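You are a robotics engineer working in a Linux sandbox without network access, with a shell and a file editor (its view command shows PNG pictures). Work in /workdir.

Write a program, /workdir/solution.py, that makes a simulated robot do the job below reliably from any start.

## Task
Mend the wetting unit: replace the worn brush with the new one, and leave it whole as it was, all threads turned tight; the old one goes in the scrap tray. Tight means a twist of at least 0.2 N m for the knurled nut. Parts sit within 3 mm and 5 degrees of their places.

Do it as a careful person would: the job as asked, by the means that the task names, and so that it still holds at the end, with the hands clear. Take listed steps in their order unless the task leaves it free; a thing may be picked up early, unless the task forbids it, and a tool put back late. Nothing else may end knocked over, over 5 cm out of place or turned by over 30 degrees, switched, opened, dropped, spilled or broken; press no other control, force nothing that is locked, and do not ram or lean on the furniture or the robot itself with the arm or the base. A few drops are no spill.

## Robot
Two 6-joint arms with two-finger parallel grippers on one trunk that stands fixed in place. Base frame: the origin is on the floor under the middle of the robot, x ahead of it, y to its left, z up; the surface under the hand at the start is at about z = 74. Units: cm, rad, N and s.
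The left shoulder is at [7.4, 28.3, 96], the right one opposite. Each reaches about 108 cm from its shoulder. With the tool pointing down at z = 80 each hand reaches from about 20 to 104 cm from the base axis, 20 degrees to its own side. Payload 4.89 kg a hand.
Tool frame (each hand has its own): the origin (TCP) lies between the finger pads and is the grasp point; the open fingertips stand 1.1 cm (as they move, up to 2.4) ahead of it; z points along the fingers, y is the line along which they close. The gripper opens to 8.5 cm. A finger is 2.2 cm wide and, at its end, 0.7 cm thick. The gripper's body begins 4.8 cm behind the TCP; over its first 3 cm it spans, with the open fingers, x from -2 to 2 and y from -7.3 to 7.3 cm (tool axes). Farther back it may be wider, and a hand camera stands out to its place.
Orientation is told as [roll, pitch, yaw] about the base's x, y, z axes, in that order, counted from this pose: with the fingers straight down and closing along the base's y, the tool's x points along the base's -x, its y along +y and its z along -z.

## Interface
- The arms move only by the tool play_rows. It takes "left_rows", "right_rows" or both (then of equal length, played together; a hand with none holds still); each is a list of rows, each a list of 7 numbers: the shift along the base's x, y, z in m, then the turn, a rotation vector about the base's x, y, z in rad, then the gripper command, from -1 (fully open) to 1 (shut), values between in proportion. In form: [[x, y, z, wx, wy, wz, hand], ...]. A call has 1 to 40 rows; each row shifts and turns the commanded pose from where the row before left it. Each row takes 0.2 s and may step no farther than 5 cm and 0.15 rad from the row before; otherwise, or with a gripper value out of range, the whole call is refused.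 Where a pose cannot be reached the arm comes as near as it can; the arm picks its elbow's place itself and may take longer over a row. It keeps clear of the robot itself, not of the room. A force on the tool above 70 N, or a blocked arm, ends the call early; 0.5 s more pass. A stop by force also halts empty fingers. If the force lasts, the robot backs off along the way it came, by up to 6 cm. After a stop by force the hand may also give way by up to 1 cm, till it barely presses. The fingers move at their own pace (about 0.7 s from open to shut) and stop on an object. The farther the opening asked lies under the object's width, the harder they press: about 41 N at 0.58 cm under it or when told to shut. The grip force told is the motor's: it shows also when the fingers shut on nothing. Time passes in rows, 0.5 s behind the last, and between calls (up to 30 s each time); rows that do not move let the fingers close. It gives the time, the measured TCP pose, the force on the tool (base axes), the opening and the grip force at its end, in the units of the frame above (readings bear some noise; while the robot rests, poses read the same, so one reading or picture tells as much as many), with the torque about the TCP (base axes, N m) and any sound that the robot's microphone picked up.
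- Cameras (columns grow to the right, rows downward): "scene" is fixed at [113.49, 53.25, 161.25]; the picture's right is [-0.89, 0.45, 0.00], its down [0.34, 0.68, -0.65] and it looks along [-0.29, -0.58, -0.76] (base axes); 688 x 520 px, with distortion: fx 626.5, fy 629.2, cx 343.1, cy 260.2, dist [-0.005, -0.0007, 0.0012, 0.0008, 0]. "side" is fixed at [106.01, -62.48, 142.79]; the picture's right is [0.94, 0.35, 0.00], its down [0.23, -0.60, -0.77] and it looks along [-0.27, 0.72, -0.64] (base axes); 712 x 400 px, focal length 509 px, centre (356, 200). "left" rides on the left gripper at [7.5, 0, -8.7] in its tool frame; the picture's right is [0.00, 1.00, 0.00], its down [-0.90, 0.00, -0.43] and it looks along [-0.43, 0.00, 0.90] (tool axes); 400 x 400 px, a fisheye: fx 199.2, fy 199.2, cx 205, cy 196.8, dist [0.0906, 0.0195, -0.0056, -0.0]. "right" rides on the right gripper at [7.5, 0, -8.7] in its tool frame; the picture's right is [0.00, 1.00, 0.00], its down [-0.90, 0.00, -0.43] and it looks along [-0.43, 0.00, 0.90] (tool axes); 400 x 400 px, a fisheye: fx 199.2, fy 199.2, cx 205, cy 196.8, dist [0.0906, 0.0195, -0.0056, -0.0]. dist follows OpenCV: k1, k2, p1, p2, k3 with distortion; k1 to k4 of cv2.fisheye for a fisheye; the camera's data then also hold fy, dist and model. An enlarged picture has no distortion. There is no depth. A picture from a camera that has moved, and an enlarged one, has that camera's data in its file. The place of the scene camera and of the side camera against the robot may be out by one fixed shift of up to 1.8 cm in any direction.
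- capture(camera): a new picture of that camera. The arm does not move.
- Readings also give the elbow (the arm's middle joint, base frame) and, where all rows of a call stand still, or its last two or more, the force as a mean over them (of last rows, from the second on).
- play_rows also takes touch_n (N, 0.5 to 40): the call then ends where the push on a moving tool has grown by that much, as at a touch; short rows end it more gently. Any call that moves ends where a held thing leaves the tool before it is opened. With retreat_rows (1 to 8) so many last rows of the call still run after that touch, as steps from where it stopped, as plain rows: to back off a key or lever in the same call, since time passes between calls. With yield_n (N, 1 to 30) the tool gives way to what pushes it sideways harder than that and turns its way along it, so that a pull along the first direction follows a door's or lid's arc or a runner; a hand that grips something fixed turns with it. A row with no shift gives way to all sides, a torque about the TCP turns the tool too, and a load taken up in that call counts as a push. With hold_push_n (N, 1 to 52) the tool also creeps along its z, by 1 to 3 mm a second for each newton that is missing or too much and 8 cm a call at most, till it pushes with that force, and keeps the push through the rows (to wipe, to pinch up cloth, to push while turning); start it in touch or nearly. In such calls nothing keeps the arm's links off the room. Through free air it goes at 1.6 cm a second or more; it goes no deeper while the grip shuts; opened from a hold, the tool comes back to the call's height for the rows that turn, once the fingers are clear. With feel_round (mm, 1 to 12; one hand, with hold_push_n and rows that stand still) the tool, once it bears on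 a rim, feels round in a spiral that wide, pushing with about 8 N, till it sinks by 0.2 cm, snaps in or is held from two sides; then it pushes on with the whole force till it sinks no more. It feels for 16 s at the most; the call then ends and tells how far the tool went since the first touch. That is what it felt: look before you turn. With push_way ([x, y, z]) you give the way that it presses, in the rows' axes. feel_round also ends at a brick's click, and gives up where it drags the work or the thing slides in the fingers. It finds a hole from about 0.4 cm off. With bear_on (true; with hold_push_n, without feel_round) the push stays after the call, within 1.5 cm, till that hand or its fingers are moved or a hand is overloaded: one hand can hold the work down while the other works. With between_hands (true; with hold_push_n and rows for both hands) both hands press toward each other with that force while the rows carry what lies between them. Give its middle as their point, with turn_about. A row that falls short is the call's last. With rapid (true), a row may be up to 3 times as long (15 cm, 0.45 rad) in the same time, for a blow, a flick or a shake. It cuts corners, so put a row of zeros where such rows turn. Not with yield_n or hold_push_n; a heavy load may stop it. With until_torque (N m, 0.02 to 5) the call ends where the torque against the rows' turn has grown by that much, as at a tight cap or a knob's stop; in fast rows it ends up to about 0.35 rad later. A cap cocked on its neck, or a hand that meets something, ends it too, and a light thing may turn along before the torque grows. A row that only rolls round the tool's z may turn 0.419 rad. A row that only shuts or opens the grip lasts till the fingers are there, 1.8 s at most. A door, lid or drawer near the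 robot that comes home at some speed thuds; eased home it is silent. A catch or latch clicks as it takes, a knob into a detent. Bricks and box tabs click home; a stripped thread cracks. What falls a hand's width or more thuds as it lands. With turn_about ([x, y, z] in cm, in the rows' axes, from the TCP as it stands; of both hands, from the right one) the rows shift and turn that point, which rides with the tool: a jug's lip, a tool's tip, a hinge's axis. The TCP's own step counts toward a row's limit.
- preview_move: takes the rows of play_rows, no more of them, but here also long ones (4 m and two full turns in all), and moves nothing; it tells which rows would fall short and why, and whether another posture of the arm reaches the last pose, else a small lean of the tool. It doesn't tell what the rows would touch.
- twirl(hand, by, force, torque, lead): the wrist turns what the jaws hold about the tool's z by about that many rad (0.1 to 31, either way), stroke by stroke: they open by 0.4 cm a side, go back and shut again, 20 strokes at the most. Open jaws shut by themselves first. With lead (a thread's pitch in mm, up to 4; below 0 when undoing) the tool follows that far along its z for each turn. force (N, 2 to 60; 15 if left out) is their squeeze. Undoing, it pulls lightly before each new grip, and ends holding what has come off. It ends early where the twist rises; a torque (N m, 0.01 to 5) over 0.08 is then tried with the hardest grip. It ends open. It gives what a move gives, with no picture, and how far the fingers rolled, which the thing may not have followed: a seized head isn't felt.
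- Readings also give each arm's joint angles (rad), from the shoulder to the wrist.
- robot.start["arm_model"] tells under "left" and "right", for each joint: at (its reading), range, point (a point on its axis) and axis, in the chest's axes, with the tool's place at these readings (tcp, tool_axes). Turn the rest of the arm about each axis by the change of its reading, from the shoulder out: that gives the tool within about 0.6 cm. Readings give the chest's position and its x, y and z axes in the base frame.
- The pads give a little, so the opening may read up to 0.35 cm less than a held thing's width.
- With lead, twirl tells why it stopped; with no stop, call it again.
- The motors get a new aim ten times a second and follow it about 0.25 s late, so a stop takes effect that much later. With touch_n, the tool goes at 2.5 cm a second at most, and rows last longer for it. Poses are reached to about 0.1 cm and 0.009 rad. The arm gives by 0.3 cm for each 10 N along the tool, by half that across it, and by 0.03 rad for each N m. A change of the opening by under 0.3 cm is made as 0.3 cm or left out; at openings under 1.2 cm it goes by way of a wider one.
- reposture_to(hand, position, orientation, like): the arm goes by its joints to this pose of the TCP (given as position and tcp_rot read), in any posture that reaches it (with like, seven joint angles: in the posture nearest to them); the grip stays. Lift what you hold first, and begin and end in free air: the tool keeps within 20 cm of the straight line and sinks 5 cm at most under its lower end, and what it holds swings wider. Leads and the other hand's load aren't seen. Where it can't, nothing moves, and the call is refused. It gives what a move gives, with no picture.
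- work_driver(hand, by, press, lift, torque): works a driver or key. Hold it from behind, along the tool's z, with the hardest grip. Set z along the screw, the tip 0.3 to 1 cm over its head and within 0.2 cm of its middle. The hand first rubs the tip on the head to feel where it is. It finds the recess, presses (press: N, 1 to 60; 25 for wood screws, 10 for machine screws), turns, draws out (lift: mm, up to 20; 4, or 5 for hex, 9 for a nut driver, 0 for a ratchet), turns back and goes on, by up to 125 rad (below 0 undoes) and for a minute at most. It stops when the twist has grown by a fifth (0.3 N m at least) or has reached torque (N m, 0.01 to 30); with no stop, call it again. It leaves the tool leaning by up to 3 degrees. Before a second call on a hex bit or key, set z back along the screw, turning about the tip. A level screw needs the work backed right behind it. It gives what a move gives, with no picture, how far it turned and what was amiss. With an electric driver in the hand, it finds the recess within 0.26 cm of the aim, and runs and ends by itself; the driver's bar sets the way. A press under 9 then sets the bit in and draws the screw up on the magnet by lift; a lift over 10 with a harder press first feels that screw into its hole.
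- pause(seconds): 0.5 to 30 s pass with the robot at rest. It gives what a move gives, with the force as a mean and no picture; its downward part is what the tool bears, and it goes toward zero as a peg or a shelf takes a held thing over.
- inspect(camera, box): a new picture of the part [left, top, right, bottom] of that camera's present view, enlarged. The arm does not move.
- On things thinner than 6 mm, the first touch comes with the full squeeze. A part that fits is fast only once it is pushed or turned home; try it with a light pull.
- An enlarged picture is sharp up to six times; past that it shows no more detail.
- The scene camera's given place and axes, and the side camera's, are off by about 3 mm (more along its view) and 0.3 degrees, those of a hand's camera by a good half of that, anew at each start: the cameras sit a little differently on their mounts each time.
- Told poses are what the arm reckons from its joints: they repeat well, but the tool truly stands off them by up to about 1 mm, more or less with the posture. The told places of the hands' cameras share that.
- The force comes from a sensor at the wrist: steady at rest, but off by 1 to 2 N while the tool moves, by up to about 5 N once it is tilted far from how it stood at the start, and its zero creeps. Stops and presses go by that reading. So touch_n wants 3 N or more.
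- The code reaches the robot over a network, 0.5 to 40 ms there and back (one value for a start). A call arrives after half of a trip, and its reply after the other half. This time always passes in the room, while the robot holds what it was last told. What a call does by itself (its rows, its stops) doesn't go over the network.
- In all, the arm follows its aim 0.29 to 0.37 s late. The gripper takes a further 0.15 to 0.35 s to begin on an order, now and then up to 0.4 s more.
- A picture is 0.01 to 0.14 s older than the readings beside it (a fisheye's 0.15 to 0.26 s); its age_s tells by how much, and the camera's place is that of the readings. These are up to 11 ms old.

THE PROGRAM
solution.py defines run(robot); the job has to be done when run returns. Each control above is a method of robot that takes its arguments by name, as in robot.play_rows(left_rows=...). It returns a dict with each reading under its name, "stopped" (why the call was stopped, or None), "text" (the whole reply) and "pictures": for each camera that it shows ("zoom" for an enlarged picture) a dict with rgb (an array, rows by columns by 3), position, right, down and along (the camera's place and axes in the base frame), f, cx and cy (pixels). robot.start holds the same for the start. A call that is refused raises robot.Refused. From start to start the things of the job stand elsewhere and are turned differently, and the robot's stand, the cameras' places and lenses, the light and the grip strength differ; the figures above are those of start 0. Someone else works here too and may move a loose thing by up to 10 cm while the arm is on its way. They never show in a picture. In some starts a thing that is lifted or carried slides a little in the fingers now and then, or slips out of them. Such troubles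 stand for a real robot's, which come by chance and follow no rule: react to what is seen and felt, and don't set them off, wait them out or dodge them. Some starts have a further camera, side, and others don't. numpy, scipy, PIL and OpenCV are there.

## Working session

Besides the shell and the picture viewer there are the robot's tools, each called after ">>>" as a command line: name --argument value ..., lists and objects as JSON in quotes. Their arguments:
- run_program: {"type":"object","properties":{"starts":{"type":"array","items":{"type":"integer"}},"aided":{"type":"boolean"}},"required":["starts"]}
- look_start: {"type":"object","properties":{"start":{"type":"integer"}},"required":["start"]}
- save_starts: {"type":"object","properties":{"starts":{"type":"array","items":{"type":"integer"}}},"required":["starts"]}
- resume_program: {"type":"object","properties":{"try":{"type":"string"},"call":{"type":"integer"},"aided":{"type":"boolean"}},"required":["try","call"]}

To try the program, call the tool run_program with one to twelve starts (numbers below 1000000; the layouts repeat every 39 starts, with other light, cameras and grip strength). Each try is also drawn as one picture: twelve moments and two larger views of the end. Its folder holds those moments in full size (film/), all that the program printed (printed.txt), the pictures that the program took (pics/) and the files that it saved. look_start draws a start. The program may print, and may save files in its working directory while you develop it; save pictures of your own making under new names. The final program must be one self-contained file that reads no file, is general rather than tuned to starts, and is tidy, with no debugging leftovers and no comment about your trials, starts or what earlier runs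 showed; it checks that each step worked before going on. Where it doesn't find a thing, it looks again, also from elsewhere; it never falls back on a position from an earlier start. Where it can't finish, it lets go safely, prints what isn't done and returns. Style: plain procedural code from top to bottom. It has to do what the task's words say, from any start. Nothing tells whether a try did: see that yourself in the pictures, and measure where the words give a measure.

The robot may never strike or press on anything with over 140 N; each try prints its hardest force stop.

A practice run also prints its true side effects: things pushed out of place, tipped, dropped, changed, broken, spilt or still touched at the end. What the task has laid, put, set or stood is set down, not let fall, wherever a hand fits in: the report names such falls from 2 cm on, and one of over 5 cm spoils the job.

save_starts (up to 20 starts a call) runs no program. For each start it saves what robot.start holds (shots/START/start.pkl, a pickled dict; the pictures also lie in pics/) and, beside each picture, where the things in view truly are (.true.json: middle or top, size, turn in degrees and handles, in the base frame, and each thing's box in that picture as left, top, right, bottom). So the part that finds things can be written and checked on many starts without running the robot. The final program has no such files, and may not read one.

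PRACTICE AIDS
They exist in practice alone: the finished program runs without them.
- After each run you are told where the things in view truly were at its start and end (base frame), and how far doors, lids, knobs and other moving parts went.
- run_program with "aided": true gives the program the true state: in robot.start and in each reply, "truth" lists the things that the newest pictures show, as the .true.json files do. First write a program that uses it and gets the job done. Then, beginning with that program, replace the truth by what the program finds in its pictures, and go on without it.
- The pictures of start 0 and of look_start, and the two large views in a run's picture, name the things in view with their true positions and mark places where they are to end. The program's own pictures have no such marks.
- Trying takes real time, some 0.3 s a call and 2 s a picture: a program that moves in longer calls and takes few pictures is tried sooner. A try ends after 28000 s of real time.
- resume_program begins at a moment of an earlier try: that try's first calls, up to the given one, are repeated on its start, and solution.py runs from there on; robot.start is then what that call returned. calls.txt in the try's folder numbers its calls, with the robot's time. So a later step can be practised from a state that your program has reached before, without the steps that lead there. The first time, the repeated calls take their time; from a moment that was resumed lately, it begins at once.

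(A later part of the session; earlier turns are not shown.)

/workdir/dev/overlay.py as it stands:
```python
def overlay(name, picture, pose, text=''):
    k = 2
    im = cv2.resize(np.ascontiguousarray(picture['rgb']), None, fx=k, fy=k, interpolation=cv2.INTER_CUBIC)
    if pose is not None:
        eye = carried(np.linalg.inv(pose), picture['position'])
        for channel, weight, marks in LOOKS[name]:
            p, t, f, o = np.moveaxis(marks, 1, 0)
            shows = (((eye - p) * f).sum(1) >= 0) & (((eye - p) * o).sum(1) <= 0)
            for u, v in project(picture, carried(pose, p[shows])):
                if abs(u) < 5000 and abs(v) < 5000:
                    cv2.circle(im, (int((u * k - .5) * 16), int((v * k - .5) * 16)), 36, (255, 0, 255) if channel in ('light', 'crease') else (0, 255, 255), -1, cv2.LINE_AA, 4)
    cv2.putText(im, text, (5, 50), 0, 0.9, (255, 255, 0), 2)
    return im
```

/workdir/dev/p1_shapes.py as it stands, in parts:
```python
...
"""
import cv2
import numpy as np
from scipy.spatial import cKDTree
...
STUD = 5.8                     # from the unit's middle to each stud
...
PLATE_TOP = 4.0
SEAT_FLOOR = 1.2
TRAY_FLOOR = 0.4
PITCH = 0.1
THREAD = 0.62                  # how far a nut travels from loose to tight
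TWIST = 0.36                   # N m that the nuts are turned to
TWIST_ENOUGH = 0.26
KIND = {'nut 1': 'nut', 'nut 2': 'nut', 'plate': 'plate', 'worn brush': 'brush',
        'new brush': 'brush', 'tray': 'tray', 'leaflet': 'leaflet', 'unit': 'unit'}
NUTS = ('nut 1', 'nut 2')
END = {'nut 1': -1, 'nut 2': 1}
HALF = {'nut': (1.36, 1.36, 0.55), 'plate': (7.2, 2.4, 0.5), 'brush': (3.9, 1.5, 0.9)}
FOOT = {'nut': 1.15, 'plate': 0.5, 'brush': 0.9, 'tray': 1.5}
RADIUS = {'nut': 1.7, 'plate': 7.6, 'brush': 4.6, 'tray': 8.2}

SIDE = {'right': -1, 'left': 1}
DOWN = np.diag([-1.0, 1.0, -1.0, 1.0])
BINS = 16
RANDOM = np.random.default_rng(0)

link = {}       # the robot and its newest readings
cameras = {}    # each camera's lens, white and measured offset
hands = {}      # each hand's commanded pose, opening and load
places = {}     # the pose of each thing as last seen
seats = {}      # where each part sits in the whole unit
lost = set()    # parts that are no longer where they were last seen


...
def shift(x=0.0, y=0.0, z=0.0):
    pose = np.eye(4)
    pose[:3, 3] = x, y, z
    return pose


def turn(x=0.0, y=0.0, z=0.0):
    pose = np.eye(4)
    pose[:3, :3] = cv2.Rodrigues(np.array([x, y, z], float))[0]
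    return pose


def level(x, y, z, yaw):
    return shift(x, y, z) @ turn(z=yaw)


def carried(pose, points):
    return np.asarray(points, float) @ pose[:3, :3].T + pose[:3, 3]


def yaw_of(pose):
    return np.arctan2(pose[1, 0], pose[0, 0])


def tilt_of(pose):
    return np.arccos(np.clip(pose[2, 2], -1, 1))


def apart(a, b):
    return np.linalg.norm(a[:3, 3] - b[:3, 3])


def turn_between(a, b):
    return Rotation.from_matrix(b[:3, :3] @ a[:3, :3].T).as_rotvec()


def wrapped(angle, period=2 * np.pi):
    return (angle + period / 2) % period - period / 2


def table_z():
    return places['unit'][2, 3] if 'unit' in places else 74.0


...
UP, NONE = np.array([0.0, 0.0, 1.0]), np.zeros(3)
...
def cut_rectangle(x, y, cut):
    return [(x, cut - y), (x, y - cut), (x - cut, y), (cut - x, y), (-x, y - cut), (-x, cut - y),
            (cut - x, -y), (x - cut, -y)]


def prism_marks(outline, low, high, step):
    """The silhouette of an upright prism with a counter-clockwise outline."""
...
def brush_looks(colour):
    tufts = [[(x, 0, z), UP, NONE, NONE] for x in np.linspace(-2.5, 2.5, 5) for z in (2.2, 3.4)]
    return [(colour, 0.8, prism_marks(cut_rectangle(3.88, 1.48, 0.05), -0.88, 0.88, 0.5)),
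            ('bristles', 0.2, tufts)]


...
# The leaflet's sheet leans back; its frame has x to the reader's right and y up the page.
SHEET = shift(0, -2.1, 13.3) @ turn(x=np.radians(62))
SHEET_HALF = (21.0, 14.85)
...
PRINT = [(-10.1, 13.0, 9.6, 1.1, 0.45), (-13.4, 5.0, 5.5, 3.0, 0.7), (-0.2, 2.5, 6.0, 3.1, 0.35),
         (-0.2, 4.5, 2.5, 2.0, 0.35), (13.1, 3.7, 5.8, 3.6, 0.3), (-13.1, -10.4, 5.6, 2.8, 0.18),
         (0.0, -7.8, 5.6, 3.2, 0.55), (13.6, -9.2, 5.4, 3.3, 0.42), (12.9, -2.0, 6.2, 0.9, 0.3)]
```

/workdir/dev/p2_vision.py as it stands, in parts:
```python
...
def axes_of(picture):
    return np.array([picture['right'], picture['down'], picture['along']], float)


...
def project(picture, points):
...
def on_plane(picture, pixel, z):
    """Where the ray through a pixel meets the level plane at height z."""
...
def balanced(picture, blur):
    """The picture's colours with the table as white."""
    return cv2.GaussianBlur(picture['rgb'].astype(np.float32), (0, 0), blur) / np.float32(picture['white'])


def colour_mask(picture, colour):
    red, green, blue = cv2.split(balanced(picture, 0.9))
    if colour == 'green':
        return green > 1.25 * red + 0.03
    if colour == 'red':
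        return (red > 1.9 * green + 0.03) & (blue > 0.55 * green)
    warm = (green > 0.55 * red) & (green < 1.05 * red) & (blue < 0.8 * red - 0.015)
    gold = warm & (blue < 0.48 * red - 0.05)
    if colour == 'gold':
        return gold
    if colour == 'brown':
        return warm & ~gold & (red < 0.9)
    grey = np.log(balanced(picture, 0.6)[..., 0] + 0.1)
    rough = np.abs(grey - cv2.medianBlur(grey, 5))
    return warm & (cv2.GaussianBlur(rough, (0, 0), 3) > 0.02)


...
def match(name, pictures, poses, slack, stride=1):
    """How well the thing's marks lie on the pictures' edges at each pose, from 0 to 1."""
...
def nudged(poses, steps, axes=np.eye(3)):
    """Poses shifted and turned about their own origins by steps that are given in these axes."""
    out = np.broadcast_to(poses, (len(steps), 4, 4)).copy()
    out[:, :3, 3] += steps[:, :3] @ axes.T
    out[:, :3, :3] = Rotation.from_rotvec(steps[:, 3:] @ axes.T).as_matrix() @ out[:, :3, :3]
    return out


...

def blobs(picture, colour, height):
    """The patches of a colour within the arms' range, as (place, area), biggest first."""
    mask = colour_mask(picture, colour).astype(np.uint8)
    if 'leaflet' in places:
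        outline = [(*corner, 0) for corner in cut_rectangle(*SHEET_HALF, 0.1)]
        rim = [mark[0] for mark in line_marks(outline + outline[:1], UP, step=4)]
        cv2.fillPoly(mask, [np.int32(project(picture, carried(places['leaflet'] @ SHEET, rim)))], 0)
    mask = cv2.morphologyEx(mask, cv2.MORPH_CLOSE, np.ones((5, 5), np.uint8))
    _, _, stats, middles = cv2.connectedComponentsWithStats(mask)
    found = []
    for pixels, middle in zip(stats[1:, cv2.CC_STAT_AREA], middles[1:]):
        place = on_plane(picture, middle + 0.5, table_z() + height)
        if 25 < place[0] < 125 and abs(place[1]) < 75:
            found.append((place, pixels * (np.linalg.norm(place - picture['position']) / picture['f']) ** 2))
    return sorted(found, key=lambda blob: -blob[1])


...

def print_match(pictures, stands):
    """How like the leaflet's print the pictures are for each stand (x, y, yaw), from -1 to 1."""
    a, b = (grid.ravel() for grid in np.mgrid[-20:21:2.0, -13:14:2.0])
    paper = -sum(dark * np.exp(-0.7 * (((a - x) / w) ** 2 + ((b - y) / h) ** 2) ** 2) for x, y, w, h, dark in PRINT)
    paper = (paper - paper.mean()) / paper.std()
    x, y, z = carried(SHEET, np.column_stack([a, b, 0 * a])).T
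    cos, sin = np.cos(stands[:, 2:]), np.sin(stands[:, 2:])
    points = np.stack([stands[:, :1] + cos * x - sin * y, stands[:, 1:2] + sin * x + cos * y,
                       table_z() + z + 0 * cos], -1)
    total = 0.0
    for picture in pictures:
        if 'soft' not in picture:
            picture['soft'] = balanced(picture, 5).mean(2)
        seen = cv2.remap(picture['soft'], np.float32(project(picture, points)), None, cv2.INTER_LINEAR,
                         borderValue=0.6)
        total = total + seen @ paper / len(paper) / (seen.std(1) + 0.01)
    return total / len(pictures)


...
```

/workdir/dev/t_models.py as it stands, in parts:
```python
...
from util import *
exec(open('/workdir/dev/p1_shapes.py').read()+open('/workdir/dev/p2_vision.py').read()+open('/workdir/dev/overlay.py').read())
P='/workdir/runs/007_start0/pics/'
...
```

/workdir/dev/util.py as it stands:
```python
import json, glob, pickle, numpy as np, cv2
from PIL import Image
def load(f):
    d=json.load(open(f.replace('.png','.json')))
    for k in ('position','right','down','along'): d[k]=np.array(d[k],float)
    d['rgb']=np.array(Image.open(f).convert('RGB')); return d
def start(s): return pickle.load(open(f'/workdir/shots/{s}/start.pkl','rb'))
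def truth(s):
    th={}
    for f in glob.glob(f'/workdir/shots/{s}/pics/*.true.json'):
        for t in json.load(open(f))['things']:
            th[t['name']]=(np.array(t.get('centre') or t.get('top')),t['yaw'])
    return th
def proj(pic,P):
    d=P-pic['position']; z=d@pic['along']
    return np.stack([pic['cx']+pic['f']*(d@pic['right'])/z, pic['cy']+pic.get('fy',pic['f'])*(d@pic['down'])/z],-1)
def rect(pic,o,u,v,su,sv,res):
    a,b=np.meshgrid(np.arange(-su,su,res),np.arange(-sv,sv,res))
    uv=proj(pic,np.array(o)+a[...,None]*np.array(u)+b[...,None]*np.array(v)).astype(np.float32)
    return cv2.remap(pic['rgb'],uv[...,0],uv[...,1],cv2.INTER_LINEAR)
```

View /tmp/m.png

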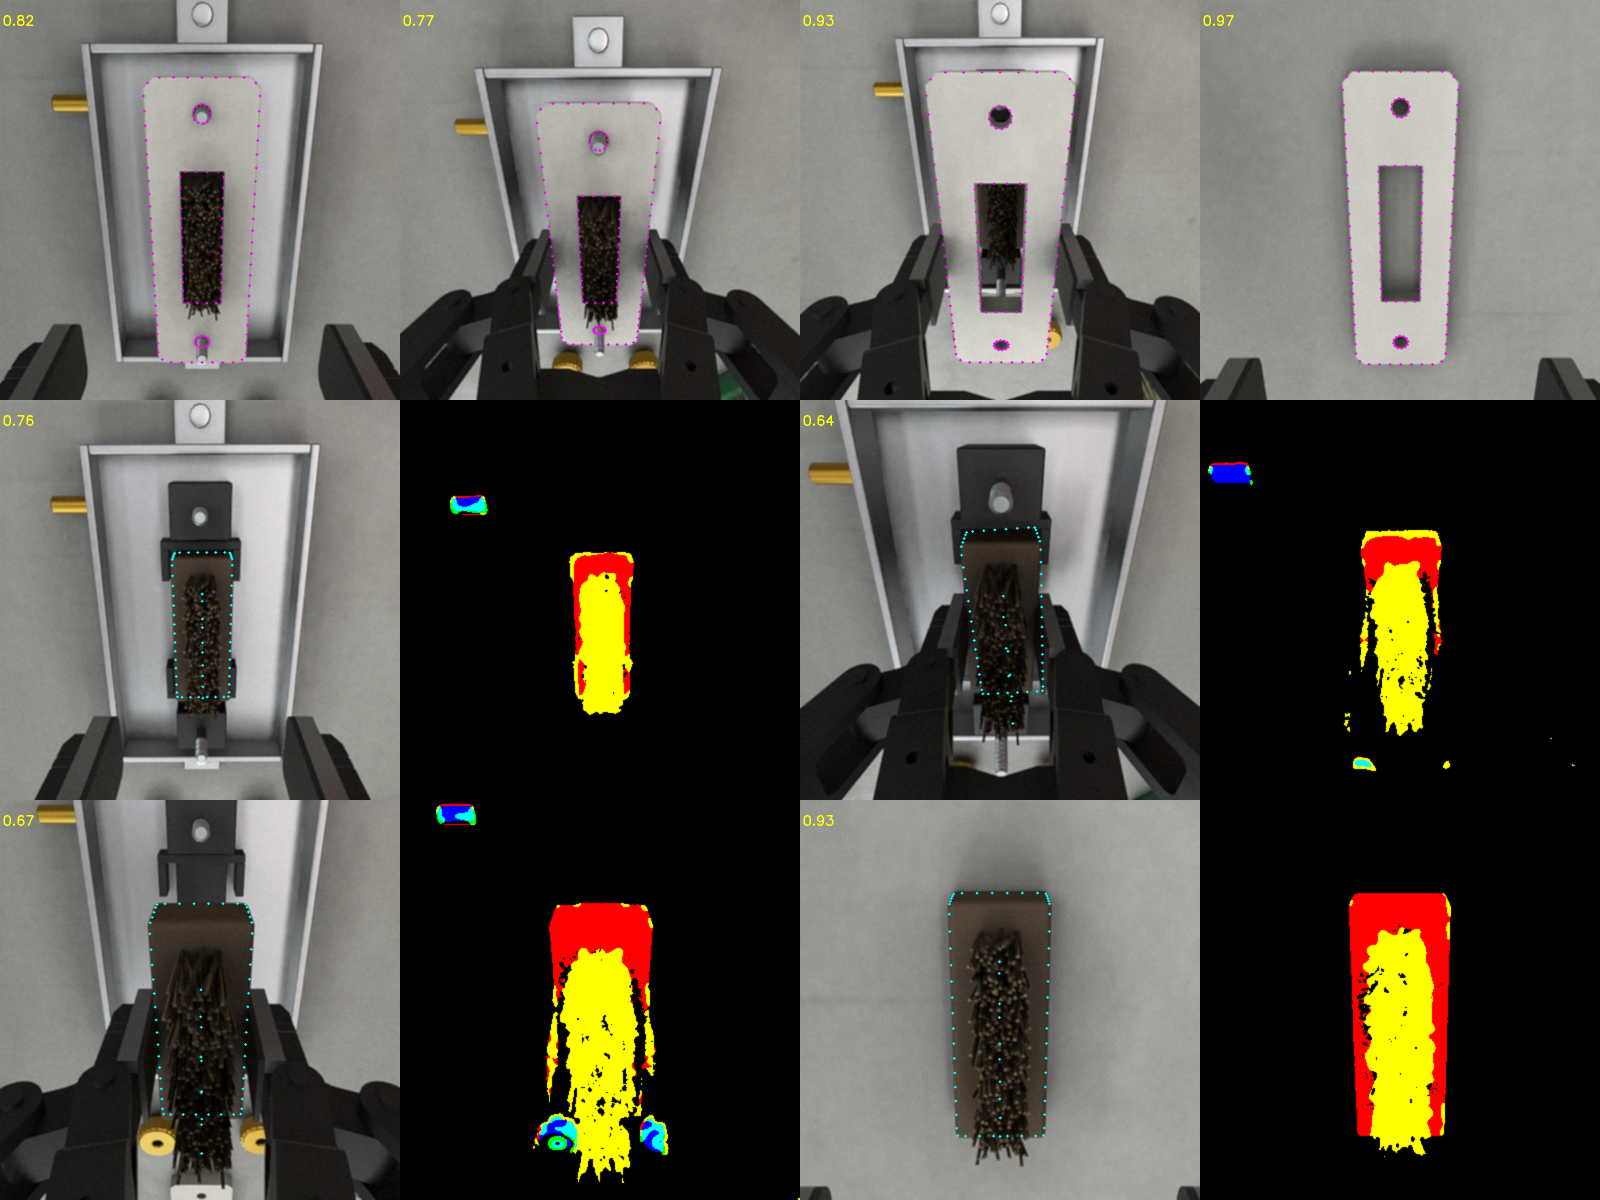

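```bash
cd /workdir && python3 - <<'E'
import sys; sys.path.insert(0,'dev')
from util import *
st=start(0); import pprint
print(st['arm_model']['right'])
print([k for k in st])
print({k:(v if k!='rgb' else v.shape) for k,v in st['pictures']['left'].items()})
for s in range(0,20,2):
    st=start(s); p=st['pictures']
    print(s, st['chest position'], st['chest axes'][0], st['left_tcp_rot'], st['right_tcp_rot'], p['scene']['position'], p['scene']['rgb'].shape, p['scene'].get('dist'), p['left']['f'], p['left']['rgb'].shape)
E
```

```text
{'at': [0.12531, 0.09023, 0.0, 1.73992, 1.83033, 1.57045, 0.12497], 'range': [[-2.96706, 2.96706], [-1.65806, 1.95477], [0.0, 0.0], [0.03491, 2.86234], [-1.15192, 4.76475], [-2.96706, 2.96706], [-3.05433, 3.05433]], 'point': [[6.0, -42.0, 0.0], [4.28, -28.31, 0.0], [4.28, -28.31, 0.0], [9.72, -40.83, 42.33], [47.31, -36.09, 32.27], [45.72, -23.49, 32.27], [55.64, -22.24, 22.27]], 'axis': [[0.0, 0.0, 1.0], [-0.125, 0.9922, 0.0], [0.0, 0.0, 0.0], [-0.125, 0.9922, 0.0], [0.125, -0.9922, 0.0], [-0.9922, -0.125, 0.0], [0.0, 0.0003, -1.0]], 'slides': [False, False, False, False, False, False, False], 'tcp': [55.64, -22.23, 8.07], 'tool_axes': [[-1.0, -0.0003, 0.0], [-0.0003, 1.0, 0.0003], [0.0, 0.0003, -1.0]]}
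['stopped', 'text', 'time', 'left_position', 'left_tcp_rot', 'left_ft_force', 'left_moment', 'left_grip_width', 'left_grip_force', 'left_joint angles', 'left_elbow', 'right_position', 'right_tcp_rot', 'right_ft_force', 'right_moment', 'right_grip_width', 'right_grip_force', 'right_joint angles', 'right_elbow', 'chest position', 'chest axes', 'pictures', 'arm_model']
{'position': array([ 64.35,  35.06, 109.94]), 'right': array([-4.e-04,  1.e+00,  1.e-03]), 'down': array([ 0.9018, -0.    ,  0.4322]), 'along': array([ 0.4322,  0.001 , -0.9018]), 'f': 199.2, 'cx': 205.0, 'cy': 196.8, 'fy': 199.2, 'dist': array([ 0.0906,  0.0195, -0.0056, -0.    ]), 'model': 'fisheye', 'age_s': 0.224, 'rgb': (400, 400, 3)}
0 [-0.02, 0.0, 96.01] [1.0, 0.0, 0.0] [0.0, -0.002, 0.0] [0.0, 0.0, 0.0] [113.49  53.25 161.25] (520, 688, 3) [-0.005  -0.0007  0.0012  0.0008  0.    ] 199.2 (400, 400, 3)
2 [-0.0, 0.01, 95.99] [1.0, 0.0004, 0.0] [0.0, 0.0, 0.0] [-0.004, -0.002, 0.002] [138.96  41.29 131.72] (520, 688, 3) [-0.005  -0.0007  0.0012  0.0008  0.    ] 199.2 (400, 400, 3)
4 [0.0, 0.02, 96.01] [1.0, 0.0, 0.0] [0.0, 0.0, 0.0] [0.0, 0.0, 0.0] [120.    54.16 147.7 ] (520, 688, 3) [-0.005  -0.0007  0.0012  0.0008  0.    ] 199.2 (400, 400, 3)
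6 [-0.0, -0.0, 96.01] [1.0, 0.0, 0.0] [0.0, 0.0, 0.0] [0.002, -0.001, 0.0] [116.41 -38.36 156.34] (520, 688, 3) [-0.005  -0.0007  0.0012  0.0008  0.    ] 199.2 (400, 400, 3)
8 [0.0, -0.03, 95.99] [1.0, 0.0, 0.0] [-0.002, -0.001, -0.002] [0.0, -0.004, 0.0] [113.98 -37.17 159.22] (520, 688, 3) [-0.005  -0.0007  0.0012  0.0008  0.    ] 199.2 (400, 400, 3)
10 [0.01, 0.0, 96.0] [1.0, 0.0004, 0.0] [0.0, 0.0, 0.0] [0.0, 0.0, 0.0] [102.54  40.75 161.45] (520, 688, 3) [-0.005  -0.0007  0.0012  0.0008  0.    ] 199.2 (400, 400, 3)
12 [-0.01, 0.0, 96.03] [1.0, 0.0, 0.0] [0.0, 0.0, 0.0] [0.0, 0.0, 0.0] [ 98.85 -47.96 155.27] (520, 688, 3) [-0.005  -0.0007  0.0012  0.0008  0.    ] 199.2 (400, 400, 3)
14 [-0.0, 0.01, 96.0] [1.0, 0.0, 0.0] [0.0, 0.0, -0.002] [0.0, 0.0, 0.0] [ 98.54 -49.35 162.04] (520, 688, 3) [-0.005  -0.0007  0.0012  0.0008  0.    ] 199.2 (400, 400, 3)
16 [-0.01, -0.0, 95.99] [1.0, 0.0, 0.0] [0.0, 0.0, 0.0] [0.0, 0.0, 0.0] [136.8  -81.11 159.66] (520, 688, 3) [-0.005  -0.0007  0.0012  0.0008  0.    ] 199.2 (400, 400, 3)
18 [0.03, -0.0, 96.0] [1.0, 0.0, 0.0] [0.0, 0.0, 0.0] [-0.002, -0.002, 0.001] [130.33  39.21 144.86] (520, 688, 3) [-0.005  -0.0007  0.0012  0.0008  0.    ] 199.2 (400, 400, 3)
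```

```bash
cd /workdir && python3 - <<'E'
import re
s=open('dev/p1_shapes.py').read()
s=s.replace('import cv2\n','import itertools\n\nimport cv2\n',1)
s=s.replace("""HALF = {'nut': (1.36, 1.36, 0.55), 'plate': (7.2, 2.4, 0.5), 'brush': (3.9, 1.5, 0.9)}
""","")
s=s.replace("""RADIUS = {'nut': 1.7, 'plate': 7.6, 'brush': 4.6, 'tray': 8.2}
""","""RADIUS = {'nut': 1.7, 'plate': 7.6, 'brush': 4.6, 'tray': 8.2}
# Each thing's colour, and the least area of it that counts as a sighting.
COLOUR = {'nut 1': ('gold', 1.0), 'nut 2': ('gold', 1.0), 'plate': ('pale', 25.0), 'tray': ('red', 15.0),
          'worn brush': ('brown', 8.0), 'new brush': ('green', 3.0)}
""")
s=s.replace("""SIDE = {'right': -1, 'left': 1}
""","""SIDE = {'right': -1, 'left': 1}
OTHER = {'right': 'left', 'left': 'right'}
WIDE = 8.5                     # the gripper's full opening
STRETCH = 81.0                 # the most that upper arm and forearm span
STAND_OFF = 4.5                # how far behind a grip the hand stops to look
""")
s=s.replace("""lost = set()    # parts that are no longer where they were last seen
""","""threads = {}    # for each nut on its thread, whether it is tight
lost = set()    # parts that are no longer where they were last seen


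class Trouble(Exception):
    \"\"\"A step didn't work as it should.\"\"\"
""")
s=s.replace("SHEET = shift(0, -2.1, 13.3) @ turn(x=np.radians(62))","SHEET = shift(0, -1.7, 13.4) @ turn(x=np.radians(59))")
s=s.replace("prism_marks(cut_rectangle(3.88, 1.48, 0.05), -0.88, 0.88, 0.5)","prism_marks(cut_rectangle(3.86, 1.46, 0.05), -0.86, 0.86, 0.4)")
open('dev/p1_shapes.py','w').write(s)

s=open('dev/p2_vision.py').read()
a=s.index('def blobs('); b=s.index('def print_match(')
s=s[:a]+'''def best_pose(name, pictures, spot, tumbled):
    """The thing's likeliest pose near a spot and its match: standing on the table, or lying anyhow."""
    kind = KIND[name]
    reach = 2.5 + 0.3 * RADIUS[kind]
    steps = RANDOM.uniform(-1, 1, (40000 if tumbled else 12000, 6)) * [reach, reach, 0, 0, 0, np.pi]
    poses = nudged(shift(*spot[:2], table_z() + FOOT[kind]), steps)
    if tumbled:
        poses[:, 2, 3] += RANDOM.uniform(-0.6, 6.0, len(poses))
        leans = RANDOM.standard_normal((len(poses), 6)) * [0, 0, 0, 1, 1, 0]
        poses = nudged(poses, leans * RANDOM.choice([0.1, 0.4 if kind == 'plate' else 1.5], (len(poses), 1)))
    freedom = np.array([1, 1, tumbled, tumbled, tumbled, 1]) / np.repeat([1, 0.7 * RADIUS[kind]], 3)
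    scores = match(name, pictures, poses, 0.6, 3)
    poses = poses[np.argsort(-scores)[:300]]
    for size, kept in zip(np.geomspace(0.5, 0.06, 16), np.geomspace(300, 8, 16).astype(int)):
        steps = RANDOM.standard_normal((len(poses), 4500 // len(poses), 6)) * freedom * size * 0.7
        steps[:, 0] = 0
        tries = nudged(np.repeat(poses, steps.shape[1], 0), steps.reshape(-1, 6))
        scores = match(name, pictures, tries, size, 2).reshape(len(poses), -1)
        poses = tries.reshape(len(poses), -1, 4, 4)[np.arange(len(poses)), scores.argmax(1)]
        poses = poses[np.argsort(-scores.max(1))[:kept]]
    return max((refine(name, pictures, pose, 0.1 * freedom) for pose in poses[:2]), key=lambda fit: fit[1])


def strays(picture, name, height):
    """The patches of a thing's colour that no known thing explains, as (place, area)."""
    colour, least = COLOUR[name]
    mask = cv2.medianBlur(colour_mask(picture, colour).astype(np.uint8), 3)
    for known in places.keys() - lost:
        if KIND[known] in ('leaflet', KIND[name]):
            outline = cv2.convexHull(np.int32(project(picture, carried(places[known], CLOUD[KIND[known]]))))
            cv2.drawContours(mask, [outline], 0, 0, cv2.FILLED)
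            cv2.drawContours(mask, [outline], 0, 0, 7)
    mask = cv2.morphologyEx(mask, cv2.MORPH_CLOSE, np.ones((5, 5), np.uint8))
    _, _, stats, middles = cv2.connectedComponentsWithStats(mask)
    found = []
    for pixels, middle in zip(stats[1:, cv2.CC_STAT_AREA], middles[1:]):
        place = on_plane(picture, middle + 0.5, table_z() + height)
        area = pixels * (np.linalg.norm(place - picture['position']) / picture['f']) ** 2
        if 25 < place[0] < 125 and abs(place[1]) < 75 and area > least:
            found.append((place, area))
    return sorted(found, key=lambda patch: -patch[1])


def nut_pair(picture):
    """The unit's rough pose from its two nuts, or None."""
    nuts = [(place, area) for place, area in strays(picture, 'nut 1', PLATE_TOP + FOOT['nut']) if 2.2 < area < 13]
    pairs = [(abs(np.linalg.norm(a - b) - 2 * STUD) + 0.15 * (abs(size_a - 6) + abs(size_b - 6)), a, b)
             for (a, size_a), (b, size_b) in itertools.combinations(nuts, 2)]
    misfit, a, b = min(pairs, key=lambda pair: pair[0], default=(np.inf, None, None))
    if misfit > 1.8:
        return None
    return level(*(a + b)[:2] / 2, table_z(), np.arctan2(*(b - a)[1::-1]) % np.pi)


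'''+s[b:]
s=s.replace("""    if colour == 'green':
""","""    if colour == 'pale':
        return (green > 1.15) & (blue > 0.85 * red) & (blue < 1.04 * red)
    if colour == 'green':
""")
open('dev/p2_vision.py','w').write(s)
E
cat > dev/p3_room.py <<'E'


# ---------------------------------------------------------------------------- room to move
# A solid is a list of boxes, each a middle and a half size.

def mirrored(*boxes):
    return np.unique([np.multiply(box, (x, y, 1, 1, 1, 1)) + 0.0
                      for box in boxes for x in (1, -1) for y in (1, -1)], axis=0)


def filled(boxes, step):
    grids = [np.meshgrid(*(np.linspace(m - h, m + h, int(2 * h / step) + 2) for m, h in zip(box[:3], box[3:])))
             for box in boxes]
    return np.vstack([np.reshape(grid, (3, -1)).T for grid in grids])


SOLID = {'nut': mirrored((0, 0, 0, 1.34, 0.5, 0.55), (0, 0, 0, 0.5, 1.34, 0.55), (0, 0, -0.3, 0.97, 0.97, 0.85)),
         'plate': mirrored((0, 0, 0, 7.2, 2.4, 0.5)),
         'brush': mirrored((0, 0, 0, 3.9, 1.5, 0.9), (0, 0, 2.35, 3.0, 0.7, 1.45)),
         'tray': mirrored((0, 0, -1.3, 6.5, 5.0, 0.2), (0, 4.85, 0, 6.5, 0.15, 1.5), (6.35, 0, 0, 0.15, 5.0, 1.5)),
         'unit': mirrored((0, 0, 0.2, 8.5, 5.1, 0.15), (0, 4.95, 1.35, 8.5, 0.15, 1.0),     # trough
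                          (8.35, 0, 1.35, 0.15, 5.1, 1.0),
                          (5.8, 0, 1.7, 1.2, 1.4, 1.3), (5.8, 0, 4.2, 0.3, 0.3, 1.2),       # posts and studs
                          (0, 0, 0.8, 4.3, 1.15, 0.4), (3.3, 1.77, 1.2, 1.05, 0.19, 0.7),   # the brush's seat
                          (4.16, 0, 1.2, 0.19, 1.95, 0.7),
                          (9.55, 0, 0.35, 1.05, 1.05, 0.35), (6.0, 6.1, 1.5, 0.4, 1.0, 0.4))}
CLOUD = {kind: filled(boxes, 0.7) for kind, boxes in SOLID.items()}
CLOUD['leaflet'] = np.vstack([carried(SHEET, filled([(0, 0, 0, 22.2, 16.0, 1.2)], 1.5)),
                              filled([(0, 0, 0.3, 22.0, 10.6, 0.3)], 1.5)])


def tip_ahead(opening):
    """How far the fingertips stand ahead of the TCP."""
    return np.sqrt(5.75 ** 2 - (opening / 2 - 0.55) ** 2) - 3.3


def hand_solid(opening):
    """The space that the hand takes at this opening and while it shuts by another cm."""
    half, tip = opening / 2, tip_ahead(opening - 1.0)
    gripper = mirrored((0, half + 0.125, tip - 0.25, 1.1, 0.625, 0.25), (0, half + 0.475, tip - 2.1, 1.1, 0.975, 1.6),
                       (0, half + 1.55, tip - 5.4, 2.0, 2.05, 1.7), (0, 0, -6.2, 2.0, 7.3, 1.8),
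                       (0, 0, -14.0, 4.0, 6.5, 6.5))
    return np.vstack([gripper, (7.75, 0, -10.5, 3.75, 2.6, 3.5)])


def home(hand):
    return shift(55, 42 * SIDE[hand], 112) @ DOWN


def arm_shape(hand, poses):
    """The corners of the arm, from the hand to the shoulder, and its stretch, for each pose of the tool."""
    base = hands[hand]['base']
    wrist = poses[:, :3, 3] - 24.2 * poses[:, :3, 2]
    x, y, _ = (wrist - base).T
    azimuth = np.arctan2(y, x) + SIDE[hand] * np.arcsin(13.4 / np.maximum(np.hypot(x, y), 13.4))
    across = np.column_stack([-np.sin(azimuth), np.cos(azimuth), 0 * azimuth])
    ahead = np.cross(poses[:, :3, 2], across)
    ahead /= np.linalg.norm(ahead, axis=1, keepdims=True) + 1e-9
    outward = 13.4 * SIDE[hand] * across
    span = wrist - 10 * ahead + outward - base
    stretch = np.linalg.norm(span, axis=1, keepdims=True)
    along = (stretch ** 2 + 42.5 ** 2 - 39.2 ** 2) / (2 * stretch)
    elbow = base + (span * along + np.cross(span, across) * np.sqrt(np.maximum(42.5 ** 2 - along ** 2, 0))) / stretch
    corners = [wrist + 5 * poses[:, :3, 2], wrist, wrist - 10 * ahead, base + span, elbow, elbow - outward,
               base - outward]
    within_joints = ((poses[:, :3, 0] * ahead).sum(1) < 0.92) & (poses[:, 2, 2] < -0.42) & (ahead[:, 2] > -0.6)
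    return np.stack(corners, 1), np.where(within_joints & (stretch[:, 0] > 32), stretch[:, 0], np.inf)


def strain(hand, poses):
    """How awkward it is to work at each pose: 0 at ease, infinite out of reach."""
    stretch = np.maximum(arm_shape(hand, poses)[1], arm_shape(hand, shift(z=6) @ poses)[1])
    return np.where(stretch < STRETCH, 0.12 * np.maximum(stretch - 72, 0) ** 2, np.inf)


def nearest_hand(pose):
    return min(hands, key=lambda hand: np.linalg.norm(pose[:2, 3] - hands[hand]['base'][:2]))


def surroundings(*but):
    """The points of all things that stand in known places."""
    names = places.keys() - lost - {*but} - {state['load'] for state in hands.values()}
    return cKDTree(np.vstack([NONE, *(carried(places[name], CLOUD[KIND[name]]) for name in sorted(names))]))


def gap(boxes, pose, around):
    """How far a solid at this pose stays from the table and the things around, up to 3 cm."""
    lowest = carried(pose, boxes[:, :3])[:, 2] - boxes[:, 3:] @ np.abs(pose[2, :3])
    points = (around.data - pose[:3, 3]) @ pose[:3, :3]
    points = points[(np.abs(points) < (np.abs(boxes[:, :3]) + boxes[:, 3:]).max(0) + 3).all(1)].T
    beyond = (np.abs(points - boxes[:, :3, None]) - boxes[:, 3:, None]).max(1)
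    return min(lowest.min() - table_z(), beyond.min(initial=3.0))


def room(hand, pose, opening, around, loaded=True):
    """How far arm, hand and load stay from everything else with the tool at this pose."""
    (corners,), (stretch,) = arm_shape(hand, pose[None])
    if stretch > STRETCH + 0.2:
        return -np.inf
    links = np.linspace(corners[:-1], corners[1:], 14)
    spare = np.minimum(around.query(links, distance_upper_bound=9)[0], links[..., 2] - table_z())
    spare = np.minimum(spare, np.linalg.norm(links - home(OTHER[hand])[:3, 3] - 10 * UP, axis=2) - 11)
    gaps = [(spare - [4.2, 4.5, 4.5, 4.0, 5.5, 5.0]).min(), gap(hand_solid(opening), pose, around)]
    if loaded and hands[hand]['load']:
        gaps.append(gap(SOLID[KIND[hands[hand]['load']]], pose @ hands[hand]['hold'], around))
    return min(gaps)


def pose_numbers(hand, pose):
    """Place, lean and yaw of the tool, the yaw counted within the wrist's range."""
    axis = np.cross(-UP, pose[:3, 2])
    lean = axis / (np.linalg.norm(axis) + 1e-12) * (np.pi - tilt_of(pose))
    azimuth = np.arctan2(*(pose[:3, 3] - hands[hand]['base'])[1::-1])
    return np.array([*pose[:3, 3], *lean[:2], azimuth + wrapped(yaw_of(turn(*-lean) @ pose @ DOWN) - azimuth)])


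def through(stops, step):
    """The tool's poses on straight lines between stops, with a rest at each."""
    poses = []
    for a, b in zip(stops, stops[1:]):
        way = b - a
        count = int(np.ceil(max(np.linalg.norm(way[:3]) / step, (np.hypot(*way[3:5]) + abs(way[5])) / 0.14)))
        for x, y, z, lean_x, lean_y, yaw in np.linspace(a, b, count + 1)[1:]:
            poses.append(shift(x, y, z) @ turn(lean_x, lean_y) @ turn(z=yaw) @ DOWN)
        poses += poses[-1:] * min(count, 1)
    return poses


def route(hand, goal, opening):
    """The stops of the lowest clear way to a pose, or None."""
    around = surroundings()
    ends = (hands[hand]['aim'], goal)
    spare = [room(hand, end, opening, around) - 0.1 for end in ends]
    a, b = (pose_numbers(hand, end) for end in ends)
    up = np.eye(6)[2]
    rises = sorted(itertools.product((0, 1, 2.5, 5, 9, 15, 22, 30), repeat=2), key=sum)
    for x, y in ((0, 0), (8, 0), (-8, 0), (15, 12 * SIDE[hand]), (0, 15 * SIDE[hand])):
        for rise_a, rise_b in rises:
            detour = [(a + b + up * (rise_a + rise_b)) / 2 + [x, y, 0, 0, 0, 0]] if x or y else []
            stops = [a, a + up * rise_a, *detour, b + up * rise_b, b]
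            if all(room(hand, pose, opening, around) > min(1.5, *(s + 0.1 * apart(pose, end) for s, end in zip(spare, ends)))
                   for pose in RANDOM.permutation(through(stops, 1.0))):
                return stops
    return None


# ---------------------------------------------------------------------------- moving

def tool(hand):
    """The measured pose of a hand's tool."""
    pose = shift(*link[hand + '_position'])
    pose[:3, :3] = Rotation.from_euler('xyz', link[hand + '_tcp_rot']).as_matrix()
    return pose @ DOWN


def play(hand, poses, opening=None, **limit):
    """Leads the tool through the poses. Tells whether the given limit on touch or torque stopped it."""
    state, stopped = hands[hand], None
    if opening is not None:
        state['opening'] = min(opening, WIDE)
    while poses and not stopped:
        rows = [[*(b - a)[:3, 3] / 100, *turn_between(a, b), 1 - 2 * state['opening'] / WIDE]
                for a, b in zip([state['aim'], *poses], poses[:40])]
        link.update(link['robot'].play_rows(**{hand + '_rows': np.round(rows, 8).tolist()}, **limit))
        stopped = link['stopped']
        state['aim'], poses = tool(hand) if stopped else poses[:40][-1], poses[40:]
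    name = state['load']
    if name:
        places[name] = tool(hand) @ state['hold']
        if abs(link[hand + '_grip_width'] - state['width']) > 0.3 or 'left the tool' in (stopped or ''):
            state['load'] = None
            lost.add(name)
            raise Trouble(f'the {name} slipped from the fingers')
    if stopped and 'asked' not in stopped:
        raise Trouble(stopped)
    return bool(stopped)


def slide(hand, goal, step=2.0, **limit):
    """Moves straight to a pose and comes to rest."""
    stops = [pose_numbers(hand, pose) for pose in (hands[hand]['aim'], goal)]
    return play(hand, through(stops, step) + [goal], **limit)


def grip(hand, opening):
    play(hand, [hands[hand]['aim']] * 2, opening)


def travel(hand, goal, opening=WIDE):
    """Goes to a pose in free air by a clear way, with the other arm out of the way."""
    if apart(hands[OTHER[hand]]['aim'], home(OTHER[hand])) > 1 and apart(goal, home(hand)) > 1:
        travel(OTHER[hand], home(OTHER[hand]))
    state = hands[hand]
    opening = 0.0 if state['load'] else opening
    stops = route(hand, goal, max(opening, link[hand + '_grip_width']))
    if stops is None:
        raise Trouble(f'the {hand} hand finds no clear way')
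    play(hand, through(stops, 2.0 if state['load'] else 4.0) + [goal], opening)


def trim(hand, goal):
    """Brings the TCP exactly to a pose nearby. The wrist, whose steps are finest, does the last bit."""
    slide(hand, goal)
    if apart(tool(hand), goal) > 0.14 or np.linalg.norm(turn_between(tool(hand), goal)) > 0.01:
        hands[hand]['aim'] = tool(hand)
        slide(hand, goal)
    for _ in range(4):
        x, y, _ = (goal - tool(hand))[:3, 3] @ goal[:3, :3]
        if np.hypot(x, y) < 0.035:
            break
        slide(hand, hands[hand]['aim'] @ shift(z=-24.2) @ turn(-y / 28, x / 28) @ shift(z=24.2))


def rolled(start, angle, rise=0.0, step=0.4):
    """The poses of a roll about the tool's own axis, counter-clockwise as seen from above."""
    return [shift(z=rise * part) @ start @ turn(z=-angle * part)
            for part in np.linspace(0, 1, int(abs(angle) / step) + 2)[1:]]
E
cat > dev/p4_find.py <<'E'


# ---------------------------------------------------------------------------- finding things

def corrected(camera, picture):
    """A picture with its camera's white and true place."""
    offset = cameras[camera]['offset']
    if camera in hands:
        offset = tool(camera)[:3, :3] @ offset
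    return {**picture, 'position': np.array(picture['position']) + offset, 'white': cameras[camera]['white']}


def take(camera):
    return corrected(camera, link['robot'].capture(camera=camera)['pictures'][camera])


def zoom(camera, points, margin):
    """An enlarged picture of the points and a margin round them."""
    lens = cameras[camera]['lens']
    points = (points[:, None] + margin * np.vstack([np.eye(3), -np.eye(3)])).reshape(-1, 3)
    if camera in hands:
        points = carried(np.linalg.inv(tool(camera)), points)
    size = np.array(lens['rgb'].shape[1::-1])
    pixels = np.clip(project(lens, points - cameras[camera]['offset']), 0, size)
    half = size * np.clip((np.ptp(pixels, axis=0) / size).max(), 1 / 6, 0.9) / 2
    middle = np.clip((pixels.min(0) + pixels.max(0)) / 2, half, size - half)
    box = [int(edge) for edge in (*(middle - half), *(middle + half))]
    return corrected(camera, link['robot'].inspect(camera=camera, box=box)['pictures']['zoom'])


def zoom_on_spot(camera, name, spot):
    radius = 1.15 * RADIUS[KIND[name]] + 2.0
    ring = [(radius * np.cos(a), radius * np.sin(a), z) for a in np.arange(12) * np.pi / 6 for z in (0, 5.5)]
    return zoom(camera, carried(shift(*spot[:2], table_z()), ring), 0)


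def set_up_camera(camera):
    """Learns a camera's lens and white, and a hand camera's true place from the open fingers that it sees."""
    lens = dict(link['robot'].capture(camera=camera)['pictures'][camera])
    cameras[camera] = {'lens': lens, 'offset': NONE}
    u, v = project(lens, [(x, y, table_z()) for x in range(62, 100, 2) for y in range(-36, 37, 2)]).astype(int).T
    shown = (u >= 0) & (u < lens['rgb'].shape[1]) & (v >= 0) & (v < lens['rgb'].shape[0])
    colours = lens['rgb'][v[shown], u[shown]] if shown.any() else lens['rgb'].reshape(-1, 3)
    cameras[camera]['white'] = np.median(colours[colours[:, 1] >= 0.6 * np.percentile(colours[:, 1], 75)], 0)
    if camera in hands:
        pose = tool(camera)
        lens.update(zip(('right', 'down', 'along'), axes_of(lens) @ pose[:3, :3]),
                    position=carried(np.linalg.inv(pose), lens['position']))
        views = [{**zoom(camera, carried(pose, [(0, y, 0.2)]), 2.3), 'share': 0.5} for y in (-4.6, 4.6)]
        seen, score = refine('fingertips', views, pose, [0.4, 0.4, 0.4, 0, 0, 0], slack=0.015)
        if score > 0.5:
            cameras[camera]['offset'] = (pose - seen)[:3, 3] @ pose[:3, :3]


def stand_over(hand, spot, height, yaw=0.0):
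    """Takes the hand as near as it safely gets to where its camera looks down on a spot."""
    around = surroundings()
    azimuth = np.arctan2(*(spot[:2] - hands[hand]['base'][:2])[::-1])
    ahead = 11 if hands[hand]['load'] else 2
    best = level(*spot[:2], table_z() + height, azimuth + yaw) @ shift(x=ahead) @ DOWN
    for step in sorted(itertools.product(range(-39, 22, 3), range(-24, 25, 4), (0, 4, 9, 16)), key=np.linalg.norm):
        if room(hand, shift(*step) @ best, WIDE, around) > 2:
            return travel(hand, shift(*step) @ best)
    raise Trouble(f'the {hand} hand finds no place to look from')


def record(name, pose):
    """Notes where a thing was found. Of the poses that look alike it keeps the one nearest to the last."""
    kind = KIND[name]
    if kind == 'nut':
        pose = level(*pose[:3, 3], np.arctan2(pose[1, 2], pose[0, 2])) @ turn(y=tilt_of(pose))
    elif name in places and pose[:3, 0] @ places[name][:3, 0] < 0:
        pose = pose @ turn(z=np.pi)
    places[name] = pose
    lost.discard(name)


def spot_from_afar(name, camera, picture):
    """Looks for a thing that stands on the table without moving. Tells whether it is there."""
    for spot, _ in strays(picture, name, 1.3)[:2]:
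        pose, score = best_pose(name, [zoom_on_spot(camera, name, spot)], spot, False)
        if score > 0.5:
            record(name, pose)
            return True
    return False


def spot_from_near(name, hand, spot):
    """Looks at a spot from three sides for a thing that may lie anyhow. Tells whether it is there."""
    views = []
    for yaw in (0.0, -1.4, 1.4):
        stand_over(hand, spot, 12 + RADIUS[KIND[name]], yaw)
        views.append(zoom_on_spot(hand, name, spot))
    pose, score = best_pose(name, views, spot, False)
    if name != 'tray':
        tumbled, better = best_pose(name, views, spot, True)
        if better > score + 0.05 and (tilt_of(tumbled) > 0.1 or apart(tumbled, pose) > 0.25):
            pose, score = tumbled, better
    taken = any(KIND[other] == KIND[name] and apart(places[other], pose) < 1.2 for other in places.keys() - lost)
    if score < 0.35 or taken:
        return False
    record(name, pose)
    return True


def find(name):
    """Searches for a thing: round its last place, with every camera from afar, then all over the table."""
    last = places.get(name, places['unit'])
    height = np.clip(last[2, 3] - table_z(), 1.2, 2.5)
    lookouts = [last, None, shift(x=8) @ last, shift(y=25) @ places['unit'], shift(y=-25) @ places['unit']]
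    for lookout in lookouts:
        if lookout is None:
            for hand in hands:
                if not hands[hand]['load']:
                    travel(hand, home(hand))
            pictures = [take(camera) for camera in cameras]
        else:
            hand = loaded_hand() or nearest_hand(lookout)
            stand_over(hand, lookout[:3, 3], 20)
            pictures = [take(hand)]
        spots = [(np.linalg.norm(spot - last[:3, 3]) - 3 * min(area / COLOUR[name][1], 5), spot)
                 for picture in pictures for spot, area in strays(picture, name, height)]
        for _, spot in sorted(spots, key=lambda one: one[0])[:2]:
            if spot_from_near(name, loaded_hand() or nearest_hand(shift(*spot)), spot):
                return
    raise Trouble(f'the {name} is nowhere to be seen')


def loaded_hand():
    return next((hand for hand in hands if hands[hand]['load']), None)


def locate(hand, name, least=0.45, rise=0.0):
    """Measures a thing that should be at its known place. Tells how far from that it is."""
    kind = KIND[name]
    picture = zoom(hand, carried(places[name], CLOUD[kind]), 1.0)
    spread = [0.4, 0.4, rise, 0, 0, 0 if kind == 'nut' else 0.04]
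    pose, score = refine(name, [picture], places[name], spread, slack=0.02 if kind == 'nut' else 0.04)
    if score < least:
        lost.add(name)
        raise Trouble(f'the {name} is not where it should be')
    off, places[name] = apart(pose, places[name]), pose
    return off


def look_in_hand(hand):
    """Measures how the load lies between the fingers."""
    state, pose = hands[hand], tool(hand)
    name, kind = state['load'], KIND[state['load']]
    views = [zoom(hand, carried(places[name], CLOUD[kind]), 0.8)]
    slack = 0.02 if kind == 'nut' else 0.03
    best, score = refine(name, views, places[name], [0.15, 0.03, 0, 0, 0, 0], pose[:3, :3], slack)
    for swing in (0, 0.08):
        slid, better = refine(name, views, places[name], [0.25, 0.03, 0.35, 0, swing, 0], pose[:3, :3], slack)
        if better > score + 0.06:
            best, score = slid, better
    if score > 0.25:
        places[name], state['hold'] = best, np.linalg.inv(pose) @ best


def keep_track():
    """Notices when the tray or the new brush has been moved on the table."""
    picture = take('scene')
    for name in ('tray', 'new brush'):
        if name not in places or name in lost or places[name][2, 3] > table_z() + FOOT[KIND[name]] + 0.2:
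            continue
        if any(np.linalg.norm(spot - places[name][:3, 3]) < 18 for spot, _ in strays(picture, name, 1.3)):
            lost.add(name)
            if not spot_from_afar(name, 'scene', picture):
                find(name)


def look_for_unit():
    """Finds the leaflet and the unit roughly, if need be with a hand held over the table."""
    for hand in (None, *hands):
        if hand:
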